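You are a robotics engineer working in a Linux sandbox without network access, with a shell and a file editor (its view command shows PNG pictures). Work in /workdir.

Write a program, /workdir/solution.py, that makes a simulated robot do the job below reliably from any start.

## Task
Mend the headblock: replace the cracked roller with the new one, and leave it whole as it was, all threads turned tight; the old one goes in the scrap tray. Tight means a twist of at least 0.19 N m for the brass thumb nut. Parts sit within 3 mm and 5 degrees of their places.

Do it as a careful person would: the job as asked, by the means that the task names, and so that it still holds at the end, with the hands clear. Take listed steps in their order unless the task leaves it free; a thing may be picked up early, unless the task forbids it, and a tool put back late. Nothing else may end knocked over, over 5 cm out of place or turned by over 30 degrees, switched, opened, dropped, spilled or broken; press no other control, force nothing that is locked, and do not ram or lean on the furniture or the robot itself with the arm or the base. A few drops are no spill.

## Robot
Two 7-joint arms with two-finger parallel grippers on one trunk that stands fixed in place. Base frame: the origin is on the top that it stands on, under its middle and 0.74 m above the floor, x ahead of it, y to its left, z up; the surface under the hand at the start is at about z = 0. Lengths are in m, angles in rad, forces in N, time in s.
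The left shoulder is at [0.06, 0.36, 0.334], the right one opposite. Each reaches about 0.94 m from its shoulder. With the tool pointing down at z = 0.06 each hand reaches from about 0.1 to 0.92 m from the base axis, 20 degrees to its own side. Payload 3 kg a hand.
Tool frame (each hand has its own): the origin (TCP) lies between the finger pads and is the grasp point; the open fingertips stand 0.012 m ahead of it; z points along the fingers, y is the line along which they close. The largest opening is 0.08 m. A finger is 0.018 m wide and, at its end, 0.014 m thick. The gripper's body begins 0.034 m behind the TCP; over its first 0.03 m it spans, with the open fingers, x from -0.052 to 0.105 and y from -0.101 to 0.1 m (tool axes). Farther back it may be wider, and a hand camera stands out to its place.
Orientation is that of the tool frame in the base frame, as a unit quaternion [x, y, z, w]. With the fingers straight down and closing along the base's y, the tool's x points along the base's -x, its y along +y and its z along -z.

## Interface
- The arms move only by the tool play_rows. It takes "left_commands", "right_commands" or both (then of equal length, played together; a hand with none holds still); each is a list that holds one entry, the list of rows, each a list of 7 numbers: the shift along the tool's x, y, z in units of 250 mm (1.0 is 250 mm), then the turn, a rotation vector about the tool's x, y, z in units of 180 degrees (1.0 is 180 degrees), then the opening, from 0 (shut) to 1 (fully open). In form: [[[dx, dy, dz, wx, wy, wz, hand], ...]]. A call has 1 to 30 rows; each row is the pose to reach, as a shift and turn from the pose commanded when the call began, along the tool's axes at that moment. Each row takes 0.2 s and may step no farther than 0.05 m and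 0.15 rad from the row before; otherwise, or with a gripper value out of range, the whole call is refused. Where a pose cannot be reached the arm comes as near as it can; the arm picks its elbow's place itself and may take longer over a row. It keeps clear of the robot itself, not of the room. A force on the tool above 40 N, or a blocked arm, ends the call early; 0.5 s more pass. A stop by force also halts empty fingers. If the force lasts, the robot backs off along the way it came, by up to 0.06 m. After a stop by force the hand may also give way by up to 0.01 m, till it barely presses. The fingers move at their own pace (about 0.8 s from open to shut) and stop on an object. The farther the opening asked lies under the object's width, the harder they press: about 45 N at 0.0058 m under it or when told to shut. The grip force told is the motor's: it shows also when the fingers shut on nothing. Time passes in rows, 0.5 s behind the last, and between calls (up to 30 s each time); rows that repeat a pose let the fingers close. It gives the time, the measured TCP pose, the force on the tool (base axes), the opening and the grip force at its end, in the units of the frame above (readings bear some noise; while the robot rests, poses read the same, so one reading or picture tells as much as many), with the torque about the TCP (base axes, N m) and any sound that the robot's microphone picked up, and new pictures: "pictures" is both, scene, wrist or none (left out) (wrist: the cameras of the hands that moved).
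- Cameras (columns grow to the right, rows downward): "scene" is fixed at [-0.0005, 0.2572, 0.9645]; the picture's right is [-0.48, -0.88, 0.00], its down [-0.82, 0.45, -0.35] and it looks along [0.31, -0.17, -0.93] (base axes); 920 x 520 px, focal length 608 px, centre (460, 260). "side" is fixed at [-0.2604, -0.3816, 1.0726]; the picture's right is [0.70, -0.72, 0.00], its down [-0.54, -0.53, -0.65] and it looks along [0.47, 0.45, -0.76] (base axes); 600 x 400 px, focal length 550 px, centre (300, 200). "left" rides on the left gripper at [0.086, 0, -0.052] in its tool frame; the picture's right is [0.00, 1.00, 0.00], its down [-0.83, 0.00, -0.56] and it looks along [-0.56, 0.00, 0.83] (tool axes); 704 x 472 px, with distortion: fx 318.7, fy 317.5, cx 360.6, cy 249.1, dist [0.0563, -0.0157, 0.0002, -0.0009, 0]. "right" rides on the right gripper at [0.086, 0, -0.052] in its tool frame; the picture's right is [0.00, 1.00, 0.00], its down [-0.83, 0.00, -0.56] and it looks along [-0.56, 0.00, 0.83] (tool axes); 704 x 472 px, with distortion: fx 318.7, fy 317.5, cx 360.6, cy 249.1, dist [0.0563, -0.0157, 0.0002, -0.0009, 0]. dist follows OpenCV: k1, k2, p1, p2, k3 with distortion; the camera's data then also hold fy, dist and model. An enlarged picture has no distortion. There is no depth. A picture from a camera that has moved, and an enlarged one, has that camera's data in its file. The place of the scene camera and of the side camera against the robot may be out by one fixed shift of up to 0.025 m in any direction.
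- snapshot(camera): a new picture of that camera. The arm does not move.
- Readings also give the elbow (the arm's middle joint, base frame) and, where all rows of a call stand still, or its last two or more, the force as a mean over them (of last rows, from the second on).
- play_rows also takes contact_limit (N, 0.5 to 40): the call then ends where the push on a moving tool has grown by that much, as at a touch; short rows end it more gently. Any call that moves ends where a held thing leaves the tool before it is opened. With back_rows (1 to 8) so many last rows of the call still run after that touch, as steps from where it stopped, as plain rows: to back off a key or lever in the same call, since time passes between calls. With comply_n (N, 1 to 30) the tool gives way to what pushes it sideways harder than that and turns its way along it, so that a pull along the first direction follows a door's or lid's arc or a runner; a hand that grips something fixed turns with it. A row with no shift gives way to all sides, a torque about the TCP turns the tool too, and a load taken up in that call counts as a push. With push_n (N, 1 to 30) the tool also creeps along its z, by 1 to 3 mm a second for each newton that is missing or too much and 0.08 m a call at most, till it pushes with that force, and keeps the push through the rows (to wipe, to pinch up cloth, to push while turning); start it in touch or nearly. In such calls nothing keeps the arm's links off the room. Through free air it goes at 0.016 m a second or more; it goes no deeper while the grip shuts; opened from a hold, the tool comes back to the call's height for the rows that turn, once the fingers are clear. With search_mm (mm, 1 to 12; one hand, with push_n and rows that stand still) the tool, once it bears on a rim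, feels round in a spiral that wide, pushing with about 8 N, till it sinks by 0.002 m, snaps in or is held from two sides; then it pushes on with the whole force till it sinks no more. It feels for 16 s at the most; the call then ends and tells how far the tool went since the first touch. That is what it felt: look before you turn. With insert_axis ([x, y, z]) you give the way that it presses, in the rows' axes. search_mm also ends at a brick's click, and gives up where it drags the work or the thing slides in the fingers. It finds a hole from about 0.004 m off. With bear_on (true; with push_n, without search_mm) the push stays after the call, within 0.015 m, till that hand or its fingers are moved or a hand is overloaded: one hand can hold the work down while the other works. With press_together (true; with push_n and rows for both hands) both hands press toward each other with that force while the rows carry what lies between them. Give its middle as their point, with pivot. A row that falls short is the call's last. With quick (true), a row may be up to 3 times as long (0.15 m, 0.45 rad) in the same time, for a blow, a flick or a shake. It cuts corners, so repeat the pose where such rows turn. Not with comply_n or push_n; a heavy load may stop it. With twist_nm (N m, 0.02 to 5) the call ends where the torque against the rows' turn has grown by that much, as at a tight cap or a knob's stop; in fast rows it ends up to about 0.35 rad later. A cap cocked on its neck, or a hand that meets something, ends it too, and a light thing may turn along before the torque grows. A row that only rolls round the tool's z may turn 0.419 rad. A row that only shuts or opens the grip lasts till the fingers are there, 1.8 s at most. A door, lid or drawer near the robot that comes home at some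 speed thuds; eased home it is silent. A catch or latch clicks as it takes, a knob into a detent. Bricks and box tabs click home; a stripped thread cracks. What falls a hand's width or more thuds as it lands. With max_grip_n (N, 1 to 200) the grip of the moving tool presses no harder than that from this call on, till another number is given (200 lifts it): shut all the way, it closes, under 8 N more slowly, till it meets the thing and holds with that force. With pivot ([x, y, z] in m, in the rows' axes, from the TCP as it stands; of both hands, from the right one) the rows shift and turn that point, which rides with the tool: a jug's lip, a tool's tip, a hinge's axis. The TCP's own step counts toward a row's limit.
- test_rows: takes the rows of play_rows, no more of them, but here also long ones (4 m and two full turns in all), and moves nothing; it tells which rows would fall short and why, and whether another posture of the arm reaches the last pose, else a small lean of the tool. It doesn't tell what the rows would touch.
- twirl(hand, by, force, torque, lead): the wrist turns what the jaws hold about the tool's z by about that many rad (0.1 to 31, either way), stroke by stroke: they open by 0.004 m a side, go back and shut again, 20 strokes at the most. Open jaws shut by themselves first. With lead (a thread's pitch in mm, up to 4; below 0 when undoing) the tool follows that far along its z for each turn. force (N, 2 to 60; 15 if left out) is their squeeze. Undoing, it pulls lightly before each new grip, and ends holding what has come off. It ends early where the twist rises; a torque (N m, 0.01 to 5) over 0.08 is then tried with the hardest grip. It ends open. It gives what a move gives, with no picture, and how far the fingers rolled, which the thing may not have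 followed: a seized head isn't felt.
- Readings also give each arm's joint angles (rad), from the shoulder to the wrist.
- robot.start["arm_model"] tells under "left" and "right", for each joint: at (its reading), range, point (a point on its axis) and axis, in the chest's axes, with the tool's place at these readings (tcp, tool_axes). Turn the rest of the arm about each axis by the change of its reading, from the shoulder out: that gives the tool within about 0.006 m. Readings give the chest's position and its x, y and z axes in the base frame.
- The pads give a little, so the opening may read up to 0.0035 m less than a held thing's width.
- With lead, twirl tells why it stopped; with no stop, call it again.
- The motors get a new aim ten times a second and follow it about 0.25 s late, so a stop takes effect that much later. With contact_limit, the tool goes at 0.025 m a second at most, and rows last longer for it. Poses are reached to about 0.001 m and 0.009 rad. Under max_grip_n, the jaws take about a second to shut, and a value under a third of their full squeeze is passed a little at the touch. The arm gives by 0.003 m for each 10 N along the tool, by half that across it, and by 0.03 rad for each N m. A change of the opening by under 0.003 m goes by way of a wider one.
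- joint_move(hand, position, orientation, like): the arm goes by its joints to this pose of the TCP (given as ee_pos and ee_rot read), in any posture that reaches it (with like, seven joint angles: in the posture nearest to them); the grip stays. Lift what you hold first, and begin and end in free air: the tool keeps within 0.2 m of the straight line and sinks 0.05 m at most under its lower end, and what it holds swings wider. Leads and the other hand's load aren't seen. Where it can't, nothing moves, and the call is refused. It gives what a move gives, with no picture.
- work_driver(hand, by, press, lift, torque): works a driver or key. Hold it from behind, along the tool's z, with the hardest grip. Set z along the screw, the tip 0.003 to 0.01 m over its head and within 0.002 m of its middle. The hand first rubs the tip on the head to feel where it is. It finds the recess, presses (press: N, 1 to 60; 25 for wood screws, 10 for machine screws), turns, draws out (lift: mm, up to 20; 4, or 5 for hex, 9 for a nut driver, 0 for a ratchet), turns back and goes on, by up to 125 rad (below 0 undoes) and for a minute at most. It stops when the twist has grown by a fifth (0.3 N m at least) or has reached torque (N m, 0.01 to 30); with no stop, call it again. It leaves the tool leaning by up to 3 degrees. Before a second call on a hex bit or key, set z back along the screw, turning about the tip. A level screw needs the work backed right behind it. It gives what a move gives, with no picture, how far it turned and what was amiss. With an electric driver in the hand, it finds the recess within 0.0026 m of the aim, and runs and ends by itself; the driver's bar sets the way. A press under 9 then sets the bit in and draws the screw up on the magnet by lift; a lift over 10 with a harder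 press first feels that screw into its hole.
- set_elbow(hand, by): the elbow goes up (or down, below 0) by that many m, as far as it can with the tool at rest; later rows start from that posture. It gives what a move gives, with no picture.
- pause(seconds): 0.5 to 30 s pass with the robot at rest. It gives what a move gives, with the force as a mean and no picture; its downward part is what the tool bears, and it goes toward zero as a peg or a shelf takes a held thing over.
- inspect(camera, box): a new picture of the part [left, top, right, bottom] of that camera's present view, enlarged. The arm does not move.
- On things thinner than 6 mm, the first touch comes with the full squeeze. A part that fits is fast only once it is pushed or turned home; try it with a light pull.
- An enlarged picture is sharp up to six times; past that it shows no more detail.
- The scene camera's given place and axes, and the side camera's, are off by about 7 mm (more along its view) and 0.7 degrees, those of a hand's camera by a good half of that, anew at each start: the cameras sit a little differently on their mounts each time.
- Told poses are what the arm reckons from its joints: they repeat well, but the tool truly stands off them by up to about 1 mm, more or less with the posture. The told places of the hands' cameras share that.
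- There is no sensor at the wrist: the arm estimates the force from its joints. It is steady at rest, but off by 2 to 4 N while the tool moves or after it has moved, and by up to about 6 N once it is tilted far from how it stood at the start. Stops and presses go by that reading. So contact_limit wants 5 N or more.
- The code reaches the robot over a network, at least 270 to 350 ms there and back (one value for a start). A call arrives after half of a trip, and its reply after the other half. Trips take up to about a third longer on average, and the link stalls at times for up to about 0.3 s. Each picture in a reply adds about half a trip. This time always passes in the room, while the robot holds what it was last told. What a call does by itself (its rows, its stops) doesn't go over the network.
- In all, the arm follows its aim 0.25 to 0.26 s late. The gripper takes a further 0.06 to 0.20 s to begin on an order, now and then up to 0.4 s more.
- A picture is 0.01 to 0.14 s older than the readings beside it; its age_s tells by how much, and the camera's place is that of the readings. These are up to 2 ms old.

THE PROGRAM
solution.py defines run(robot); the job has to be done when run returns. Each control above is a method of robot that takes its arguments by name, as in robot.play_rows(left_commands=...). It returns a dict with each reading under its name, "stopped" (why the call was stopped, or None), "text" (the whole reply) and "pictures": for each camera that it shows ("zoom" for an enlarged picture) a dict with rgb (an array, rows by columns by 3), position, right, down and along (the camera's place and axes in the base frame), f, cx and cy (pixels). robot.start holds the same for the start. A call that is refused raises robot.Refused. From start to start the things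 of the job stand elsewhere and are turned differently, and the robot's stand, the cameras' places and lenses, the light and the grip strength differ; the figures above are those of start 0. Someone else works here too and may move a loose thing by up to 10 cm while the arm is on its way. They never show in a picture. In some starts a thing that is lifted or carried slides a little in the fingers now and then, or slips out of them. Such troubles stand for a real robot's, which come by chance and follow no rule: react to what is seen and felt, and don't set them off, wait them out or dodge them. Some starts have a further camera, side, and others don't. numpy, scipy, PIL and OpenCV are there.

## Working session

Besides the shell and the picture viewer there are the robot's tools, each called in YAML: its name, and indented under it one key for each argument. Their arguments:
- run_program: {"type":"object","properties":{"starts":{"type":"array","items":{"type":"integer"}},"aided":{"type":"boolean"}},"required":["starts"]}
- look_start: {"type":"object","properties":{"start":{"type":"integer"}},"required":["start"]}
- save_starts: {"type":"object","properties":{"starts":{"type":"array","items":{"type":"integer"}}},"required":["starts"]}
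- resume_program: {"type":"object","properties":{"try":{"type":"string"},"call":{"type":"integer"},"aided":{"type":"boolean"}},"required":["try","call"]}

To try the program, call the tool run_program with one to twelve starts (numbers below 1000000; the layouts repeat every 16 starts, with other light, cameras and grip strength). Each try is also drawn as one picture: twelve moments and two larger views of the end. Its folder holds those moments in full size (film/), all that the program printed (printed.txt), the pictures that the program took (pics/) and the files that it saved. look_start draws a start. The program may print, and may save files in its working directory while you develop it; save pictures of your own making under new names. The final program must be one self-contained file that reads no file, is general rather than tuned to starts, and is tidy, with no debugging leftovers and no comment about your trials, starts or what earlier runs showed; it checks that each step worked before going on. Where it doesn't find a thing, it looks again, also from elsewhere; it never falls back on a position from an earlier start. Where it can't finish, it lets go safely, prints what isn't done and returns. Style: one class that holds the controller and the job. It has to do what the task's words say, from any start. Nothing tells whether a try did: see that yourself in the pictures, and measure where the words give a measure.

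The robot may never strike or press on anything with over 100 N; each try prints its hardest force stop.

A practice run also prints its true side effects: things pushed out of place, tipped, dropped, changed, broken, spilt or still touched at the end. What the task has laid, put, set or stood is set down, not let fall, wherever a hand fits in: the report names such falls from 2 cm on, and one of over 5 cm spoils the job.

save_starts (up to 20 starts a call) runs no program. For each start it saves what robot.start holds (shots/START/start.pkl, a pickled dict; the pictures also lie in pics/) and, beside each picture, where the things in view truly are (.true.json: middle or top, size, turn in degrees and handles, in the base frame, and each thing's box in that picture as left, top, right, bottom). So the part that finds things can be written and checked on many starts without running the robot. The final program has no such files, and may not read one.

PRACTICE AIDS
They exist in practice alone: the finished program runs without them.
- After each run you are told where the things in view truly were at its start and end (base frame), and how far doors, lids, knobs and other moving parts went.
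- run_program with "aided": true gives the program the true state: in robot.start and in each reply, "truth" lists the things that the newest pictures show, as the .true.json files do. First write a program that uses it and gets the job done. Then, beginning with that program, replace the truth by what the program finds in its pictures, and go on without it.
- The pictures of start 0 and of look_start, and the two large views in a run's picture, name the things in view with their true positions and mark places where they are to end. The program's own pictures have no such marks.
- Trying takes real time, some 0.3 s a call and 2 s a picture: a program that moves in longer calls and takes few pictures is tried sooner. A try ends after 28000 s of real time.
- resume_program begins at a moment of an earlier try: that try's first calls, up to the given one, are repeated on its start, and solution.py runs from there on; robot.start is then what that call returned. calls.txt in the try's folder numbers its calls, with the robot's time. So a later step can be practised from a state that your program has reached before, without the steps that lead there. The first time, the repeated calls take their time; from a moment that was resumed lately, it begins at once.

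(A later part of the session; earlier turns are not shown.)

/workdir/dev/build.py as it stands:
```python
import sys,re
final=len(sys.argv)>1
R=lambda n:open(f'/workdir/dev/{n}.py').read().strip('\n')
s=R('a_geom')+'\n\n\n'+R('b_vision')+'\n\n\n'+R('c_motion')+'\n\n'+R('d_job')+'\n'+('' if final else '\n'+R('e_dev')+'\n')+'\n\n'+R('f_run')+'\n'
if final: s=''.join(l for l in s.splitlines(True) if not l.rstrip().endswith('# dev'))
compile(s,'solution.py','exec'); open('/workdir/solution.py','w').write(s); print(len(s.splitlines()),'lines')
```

resume_program:
  try: "024_start102"
  call: 116
  aided: true

```text
start 102: the program ran to its end; ended at 296 s after 4 calls; force stops 5, the hardest at 40 N; side effects: head nut1 is still touched; picture: runs/027_start102/film.png
truly, at the start (base frame, m): headblock middle [0.165, 0.107, 0.035], turned -70.0 degrees; new roller middle [0.288, 0.086, 0.01], turned 168.0 degrees; head cover middle [0.165, 0.107, 0.053], turned -70.0 degrees; brass thumb nut middle [0.138, 0.18, 0.065], turned -70.0 degrees; brass thumb nut middle [0.191, 0.033, 0.065], turned -70.0 degrees; cracked roller middle [0.166, 0.069, 0.034], turned -70.0 degrees; scrap tray top [0.285, -0.171, 0.004], turned -78.0 degrees; headblock leaflet middle [0.533, 0.051, 0.133], turned -110.0 degrees; green tile block middle [0.56, 0.41, 0.048], turned 89.0 degrees; green tour shirt middle [0.343, 0.541, 0.032], its own corners (two of the hem, then the upper outer ends) [[0.264, 0.537, 0.001], [0.336, 0.545, 0.001], [0.392, 0.443, 0.001], [0.288, 0.618, 0.001]], the middle of its top edge [0.427, 0.519, 0.005], 20% lying open; green spares tray middle [0.277, 0.326, 0.006], turned -67.0 degrees; step two key middle [0.485, 0.739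, 0.123], slid to -0.0 (shut 0.0, open 0.003); step one key middle [0.443, 0.739, 0.123], slid to -0.0 (shut 0.0, open 0.003); step three key middle [0.527, 0.739, 0.123], slid to -0.0 (shut 0.0, open 0.003); step four key middle [0.569, 0.739, 0.123], slid to -0.0 (shut 0.0, open 0.003); step five key middle [0.611, 0.739, 0.123], slid to -0.0 (shut 0.0, open 0.003)
truly, at the end (base frame, m): headblock middle [0.166, 0.087, 0.035], turned -69.0 degrees; new roller middle [0.288, 0.086, 0.01], turned 168.0 degrees; head cover middle [0.166, 0.087, 0.053], turned -69.0 degrees; brass thumb nut middle [0.24, -0.049, 0.007], turned 169.0 degrees; brass thumb nut middle [0.194, 0.014, 0.067], turned -26.0 degrees; cracked roller middle [0.168, 0.05, 0.034], turned -69.0 degrees; scrap tray middle [0.285, -0.171, 0.014], turned -78.0 degrees; green spares tray middle [0.277, 0.326, 0.006], turned -67.0 degrees; headblock leaflet middle [0.533, 0.051, 0.133], turned -110.0 degrees; step four key middle [0.569, 0.739, 0.123], slid to -0.0 (shut 0.0, open 0.003); step five key middle [0.611, 0.739, 0.123], slid to -0.0 (shut 0.0, open 0.003); step three key middle [0.527, 0.739, 0.123], slid to -0.0 (shut 0.0, open 0.003); step six key middle [0.653, 0.739, 0.123], slid to -0.0 (shut 0.0, open 0.003); step two key middle [0.485, 0.739, 0.123], slid to -0.0 (shut 0.0, open 0.003); step seven key middle [0.695, 0.739, 0.123], slid to -0.0 (shut 0.0, open 0.003); step one key middle [0.443, 0.739, 0.123], slid to -0.0 (shut 0.0, open 0.003)
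truly, parts that move: step two key slides from 0 (shut) to 3 (open) mm: -0 at the start, -0 to -0 on the way, -0 at the end; step one key slides from 0 (shut) to 3 (open) mm: -0 at the start, -0 to -0 on the way, -0 at the end; step three key slides from 0 (shut) to 3 (open) mm: -0 at the start, -0 to -0 on the way, -0 at the end; step four key slides from 0 (shut) to 3 (open) mm: -0 at the start, -0 to -0 on the way, -0 at the end; step five key slides from 0 (shut) to 3 (open) mm: -0 at the start, -0 to -0 on the way, -0 at the end; step six key slides from 0 (shut) to 3 (open) mm: -0 at the start, -0 to -0 on the way, -0 at the end; step seven key slides from 0 (shut) to 3 (open) mm: -0 at the start, -0 to -0 on the way, -0 at the end
 [0.1913, 0.0307, 0.0743]', 'right_ee_rot: [0.725, 0.688, 0.001, -0.001]', 'right_wrist_force: [-0.7, 4.5, -3.8]', 'right_wrist_torque: [-0.48, -0.39, -0.01]', 'right_gripper_width: 0.0246', 'right_finger_force: 37.1', 'right_joint angles: [-0.024, 0.511, 1.089, 2.594, -1.031, 0.529, -2.69]', 'right_elbow: [0.2501, -0.291, 0.5911]', "right joints allow a turn about the tool's z of: [6.283, -1.047]", 'stops so far: 1, the hardest at 40 N', 'stopped in row 27 (right hand): the force on the tool passed its limit at 40 N (the readings are from after the stop); the commanded pose is now the measured one']
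['time_s: 286.4', 'right_ee_pos: [0.1925, 0.0267, 0.0743]', 'right_wrist_force: [1.6, -0.1, -1.0]', 'right_mean force: [-1.08, -11.16, 21.01]', 'right_finger_force: 36.9', 'right_joint angles: [-0.038, 0.508, 1.096, 2.602, -1.035, 0.529, -2.691]', 'stopped (right hand): the force on the tool passed its limit at 40 N (the readings are from after the stop); the commanded pose is now the measured one']
['time_s: 290.7', 'right_ee_pos: [0.1929, 0.0233, 0.0745]', 'right_wrist_force: [-0.1, -1.7, -0.4]', 'right_mean force: [-0.49, -20.06, 35.08]', 'right_finger_force: 36.8', 'right_joint angles: [-0.052, 0.504, 1.103, 2.609, -1.037, 0.527, -2.691]', 'stopped (right hand): the force on the tool passed its limit at 40 N (the readings are from after the stop); the commanded pose is now the measured one']
['time_s: 293.0', 'right_ee_pos: [0.1934, 0.0216, 0.0744]', 'right_wrist_force: [-0.3, 0.3, -1.1]', 'right_mean force: [-0.89, -13.55, 25.6]', 'right_finger_force: 37.0', 'right_joint angles: [-0.058, 0.503, 1.105, 2.615, -1.038, 0.525, -2.693]', 'stopped (right hand): the force on the tool passed its limit at 40 N (the readings are from after the stop); the commanded pose is now the measured one']
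['time_s: 295.9', 'right_ee_pos: [0.1937, 0.0203, 0.0738]', 'right_ee_rot: [0.727, 0.686, -0.001, 0.001]', 'right_wrist_force: [-0.1, -0.4, 0.4]', 'right_mean force: [-1.12, -13.87, 26.96]', 'right_wrist_torque: [-0.05, -0.08, -0.16]', 'right_gripper_width: 0.0384', 'right_finger_force: 0.1', 'right_joint angles: [-0.063, 0.503, 1.105, 2.618, -1.042, 0.524, -2.691]', 'right_elbow: [0.2491, -0.2982, 0.593]', "right joints allow a turn about the tool's z of: [5.411, -1.047]", 'stops so far: 5, the hardest at 40 N', 'stopped in row 1 (right hand): the force on the tool passed its limit at 40 N (the readings are from after the stop); the commanded pose is now the measured one']
```

```bash
cd /workdir && python3 dev/build.py && wc -l dev/*.py solution.py && cat dev/a_geom.py
```

```text
1669 lines
   189 dev/a_geom.py
   462 dev/b_vision.py
    69 dev/base.py
     6 dev/build.py
   260 dev/c_motion.py
   734 dev/d_job.py
    23 dev/e1.py
     9 dev/e10.py
    14 dev/e11.py
    23 dev/e12.py
    34 dev/e13.py
    22 dev/e2.py
    32 dev/e3.py
    28 dev/e4.py
    20 dev/e5.py
    33 dev/e6.py
    28 dev/e7.py
    15 dev/e8.py
    44 dev/e9.py
    17 dev/e_dev.py
     9 dev/ed.py
     4 dev/f_run.py
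    31 dev/k1.py
    50 dev/kin.py
    71 dev/lib.py
    12 dev/mont.py
     9 dev/moved.py
    20 dev/off.py
     8 dev/pk2png.py
     6 dev/surveys.py
     8 dev/truth.py
    11 dev/undef.py
    17 dev/x1.py
     8 dev/x2.py
    10 dev/xb.py
  1669 solution.py
  4005 total
"""Mends the headblock: nuts off, cover off, roller swapped, cover on, nuts tight."""
from contextlib import suppress
from types import SimpleNamespace

import cv2
import numpy as np
from scipy import ndimage
from scipy.spatial import cKDTree
from scipy.spatial.transform import Rotation

UP = np.array([0.0, 0.0, 1.0])
SIDE = {'right': 1.0, 'left': -1.0}
OTHER = {'right': 'left', 'left': 'right'}
FULL_OPENING = 0.08
FINGERTIP = 0.012


# ---------------------------------------------------------------- poses

def turned(vector):
    return Rotation.from_rotvec(vector).as_matrix()


def turn_between(first, second):
    """The rotation vector that takes the first axes to the second, in the first axes."""
    return Rotation.from_matrix(first.T @ second).as_rotvec()


def spun(yaw):
    return turned(yaw * UP)


def pointing_down(yaw, lean=0.0):
    """Tool axes with the camera looking toward yaw; a lean raises the camera's side."""
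    return spun(yaw) @ np.diag([-1.0, 1.0, -1.0]) @ turned([0.0, lean, 0.0])


def yaw_of(axes):
    return np.arctan2(-axes[0, 1], axes[1, 1])


def heading(yaw):
    return np.array([np.cos(yaw), np.sin(yaw), 0.0])


def wrapped(angle, period=2 * np.pi):
    return (angle + period / 2) % period - period / 2


def at_height(point, z):
    return np.array([point[0], point[1], z])


def apart(first, second):
    return np.hypot(first[..., 0] - second[..., 0], first[..., 1] - second[..., 1])


def placed(point, axes):
    return SimpleNamespace(at=np.array(point, float), axes=axes)


def raised(pose, by):
    return placed(pose.at + by * UP, pose.axes)


def within(frame, pose):
    """The pose in the frame's own axes."""
    return placed((pose.at - frame.at) @ frame.axes, frame.axes.T @ pose.axes)


def joined(frame, pose):
    """The pose, given in the frame's own axes, in the base frame."""
    return placed(frame.at + frame.axes @ pose.at, frame.axes @ pose.axes)


def glide(start, end, step=0.04, turn=0.14, sweep=None):
    """Poses from start (left out) to end; sweep is the change of yaw, if not the shortest."""
    if sweep is None:
        sweep = wrapped(yaw_of(end.axes) - yaw_of(start.axes))
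    tilt = turn_between(spun(sweep) @ start.axes, end.axes)
    count = max(np.linalg.norm(end.at - start.at) / step, (abs(sweep) + np.linalg.norm(tilt)) / turn)
    count = max(1, int(np.ceil(count)))
    return [placed(start.at + share * (end.at - start.at), spun(share * sweep) @ start.axes @ turned(share * tilt))
            for share in np.arange(1, count + 1) / count]


# ---------------------------------------------------------------- the arms and what they must miss

def read_arm(start, hand):
    model, chest = start['arm_model'][hand], np.array(start['chest position'])
    frame = np.array(start['chest axes']).T
    low, high = np.array(model['range']).T
    axes = np.array(model['axis']) @ frame.T
    return SimpleNamespace(
        zero=np.array(model['at']), low=low, high=high, side=SIDE[hand],
        points=np.array(model['point']) @ frame.T + chest, axes=axes / np.linalg.norm(axes, axis=1)[:, None],
        tcp=frame @ model['tcp'] + chest,
        tool=Rotation.from_matrix(frame @ np.array(model['tool_axes']).T).as_matrix())


def forward(arm, postures):
    """Joint points, joint axes, TCP and tool axes for many postures."""
    postures = np.atleast_2d(postures)
    frame, shift = np.tile(np.eye(3), (len(postures), 1, 1)), np.zeros((len(postures), 3))
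    points, axes = [], []
    for joint in range(7):
        points.append(frame @ arm.points[joint] + shift)
        axes.append(frame @ arm.axes[joint])
        frame = frame @ turned(np.outer(postures[:, joint] - arm.zero[joint], arm.axes[joint]))
        shift = points[-1] - frame @ arm.points[joint]
    return np.stack(points, 1), np.stack(axes, 1), frame @ arm.tcp + shift, frame @ arm.tool


def inverse(arm, postures, at, tool_axes, rounds=25):
    """The nearest postures that reach the poses, and by how much each misses."""
    postures = np.atleast_2d(postures).copy()
    for _ in range(rounds):
        points, axes, tcp, tool = forward(arm, postures)
        twist = Rotation.from_matrix(tool_axes @ tool.transpose(0, 2, 1)).as_rotvec()
        error = np.hstack([at - tcp, 0.3 * twist])
        miss = np.linalg.norm(error, axis=1)
        if miss.max() < 3e-4:
            break
        rates = np.concatenate([np.cross(axes, tcp[:, None] - points), 0.3 * axes], 2)
        damped = rates.transpose(0, 2, 1) @ rates + 1e-4 * np.eye(6)
        change = (rates @ np.linalg.solve(damped, error[..., None]))[..., 0]
        change *= np.minimum(1, 0.4 / (np.abs(change).max(1, keepdims=True) + 1e-9))
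        postures = np.clip(postures + change, arm.low, arm.high)
    return postures, miss


def seed_posture(arm, pose, swivel):
    """A rough elbow-up posture for the pose, with the elbow swung outward by swivel."""
    reach = pose.at - arm.points[0]
    bearing = arm.side * np.arctan2(reach[1], reach[0])
    middle = (arm.low[6] + arm.high[6]) / 2
    roll = middle + wrapped(bearing - arm.side * yaw_of(pose.axes) + 0.5 * swivel - middle)
    posture = [bearing - swivel, 0.4, swivel, 2.2, -0.8 * swivel, 0.6, roll]
    return np.clip(posture, arm.low + 0.1, arm.high - 0.1)


def arm_balls(arm, postures):
    """The arm as balls: 7 for its foot and shoulder, then the links, then 9 for the hand."""
    points, axes, tcp, tool = forward(arm, postures)
    shoulder, upper, elbow, wrist = points[:, 0], points[:, 2], points[:, 3], points[:, 5]
    forearm = axes[:, 4] * np.sign(np.sum(axes[:, 4] * (wrist - elbow), 1))[:, None]
    x, y, z = tool[..., 0], tool[..., 1], tool[..., 2]
    balls = [(shoulder - k * UP, r) for k, r in ((0.29, 0.105), (0.21, 0.1), (0.13, 0.075), (0.06, 0.07))]
    balls += [(shoulder + k * axes[:, 1], 0.065) for k in (-0.07, 0, 0.07)]
    balls += [(shoulder + k * (upper - shoulder), 0.065) for k in (0.25, 0.45, 0.65, 0.85)]
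    balls += [(elbow + k * axes[:, 3], 0.06) for k in (-0.055, 0, 0.055)]
    balls += [(wrist - k * forearm, 0.058) for k in (0.33, 0.27, 0.21)]
    balls += [(wrist - k * forearm - 0.075 * axes[:, 5], 0.04) for k in (0.14, 0.07, 0)]
    balls += [(wrist, 0.055)]
    balls += [(tcp - k * z, 0.05) for k in (0.245, 0.19, 0.135)]
    balls += [(tcp - 0.066 * z + k * y, 0.035) for k in (-0.07, -0.035, 0, 0.035, 0.07)]
    balls += [(tcp - 0.062 * z + 0.085 * x, 0.035)]
    return np.stack([centre for centre, _ in balls], 1), np.array([radius for _, radius in balls])


def posture_margin(arm, postures, other_balls):
    """How far the postures stay from the trunk, the other arm, the own foot and the joints' ends."""
    postures = np.atleast_2d(postures)
    centres, radii = arm_balls(arm, postures)
    moving, sizes = centres[:, 7:], radii[7:]
    trunk = np.hypot(moving[..., 0], moving[..., 1]) - 0.03 - sizes
    bracket = np.maximum(np.abs(moving - [0.0, 0.0, 0.05]) - [0.075, 0.035, 0.06], 0)
    bracket = np.linalg.norm(bracket, axis=2) - sizes
    other = np.linalg.norm(moving[:, :, None] - other_balls[0][0], axis=3) - sizes[:, None] - other_balls[1]
    own = np.linalg.norm(centres[:, -10:, None] - centres[:, None, :7], axis=3) - radii[-10:, None] - radii[:7]
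    joints = 0.2 * np.minimum(postures - arm.low, arm.high - postures).min(1)
    return np.min([trunk.min(1), bracket.min(1), other.min((1, 2)), own.min((1, 2)), joints], axis=0)


def hand_margin(pose, opening, tops, load=None):
    """How far the hand stays from the tops of things. Each box is (x, y, half x, half y, lowest z)."""
    local = (tops[apart(tops, pose.at) < 0.3] - pose.at) @ pose.axes
    if not len(local):
        return 0.1
    half = opening / 2
    boxes = [(0, 0, 0.052, 0.101, -0.034), (0.08, 0, 0.032, 0.03, -0.032),
             (0, 0, 0.009, half + 0.014, FINGERTIP), (0, 0, 0.011, half + 0.034, -0.008)]
    boxes = np.array(boxes + ([load] if load else []))
    beyond = np.stack([np.abs(local[:, None, 0] - boxes[:, 0]) - boxes[:, 2],
                       np.abs(local[:, None, 1] - boxes[:, 1]) - boxes[:, 3],
                       local[:, None, 2] - boxes[:, 4]], 2)
    return (np.linalg.norm(np.maximum(beyond, 0), axis=2) + np.minimum(beyond.max(2), 0)).min()
```

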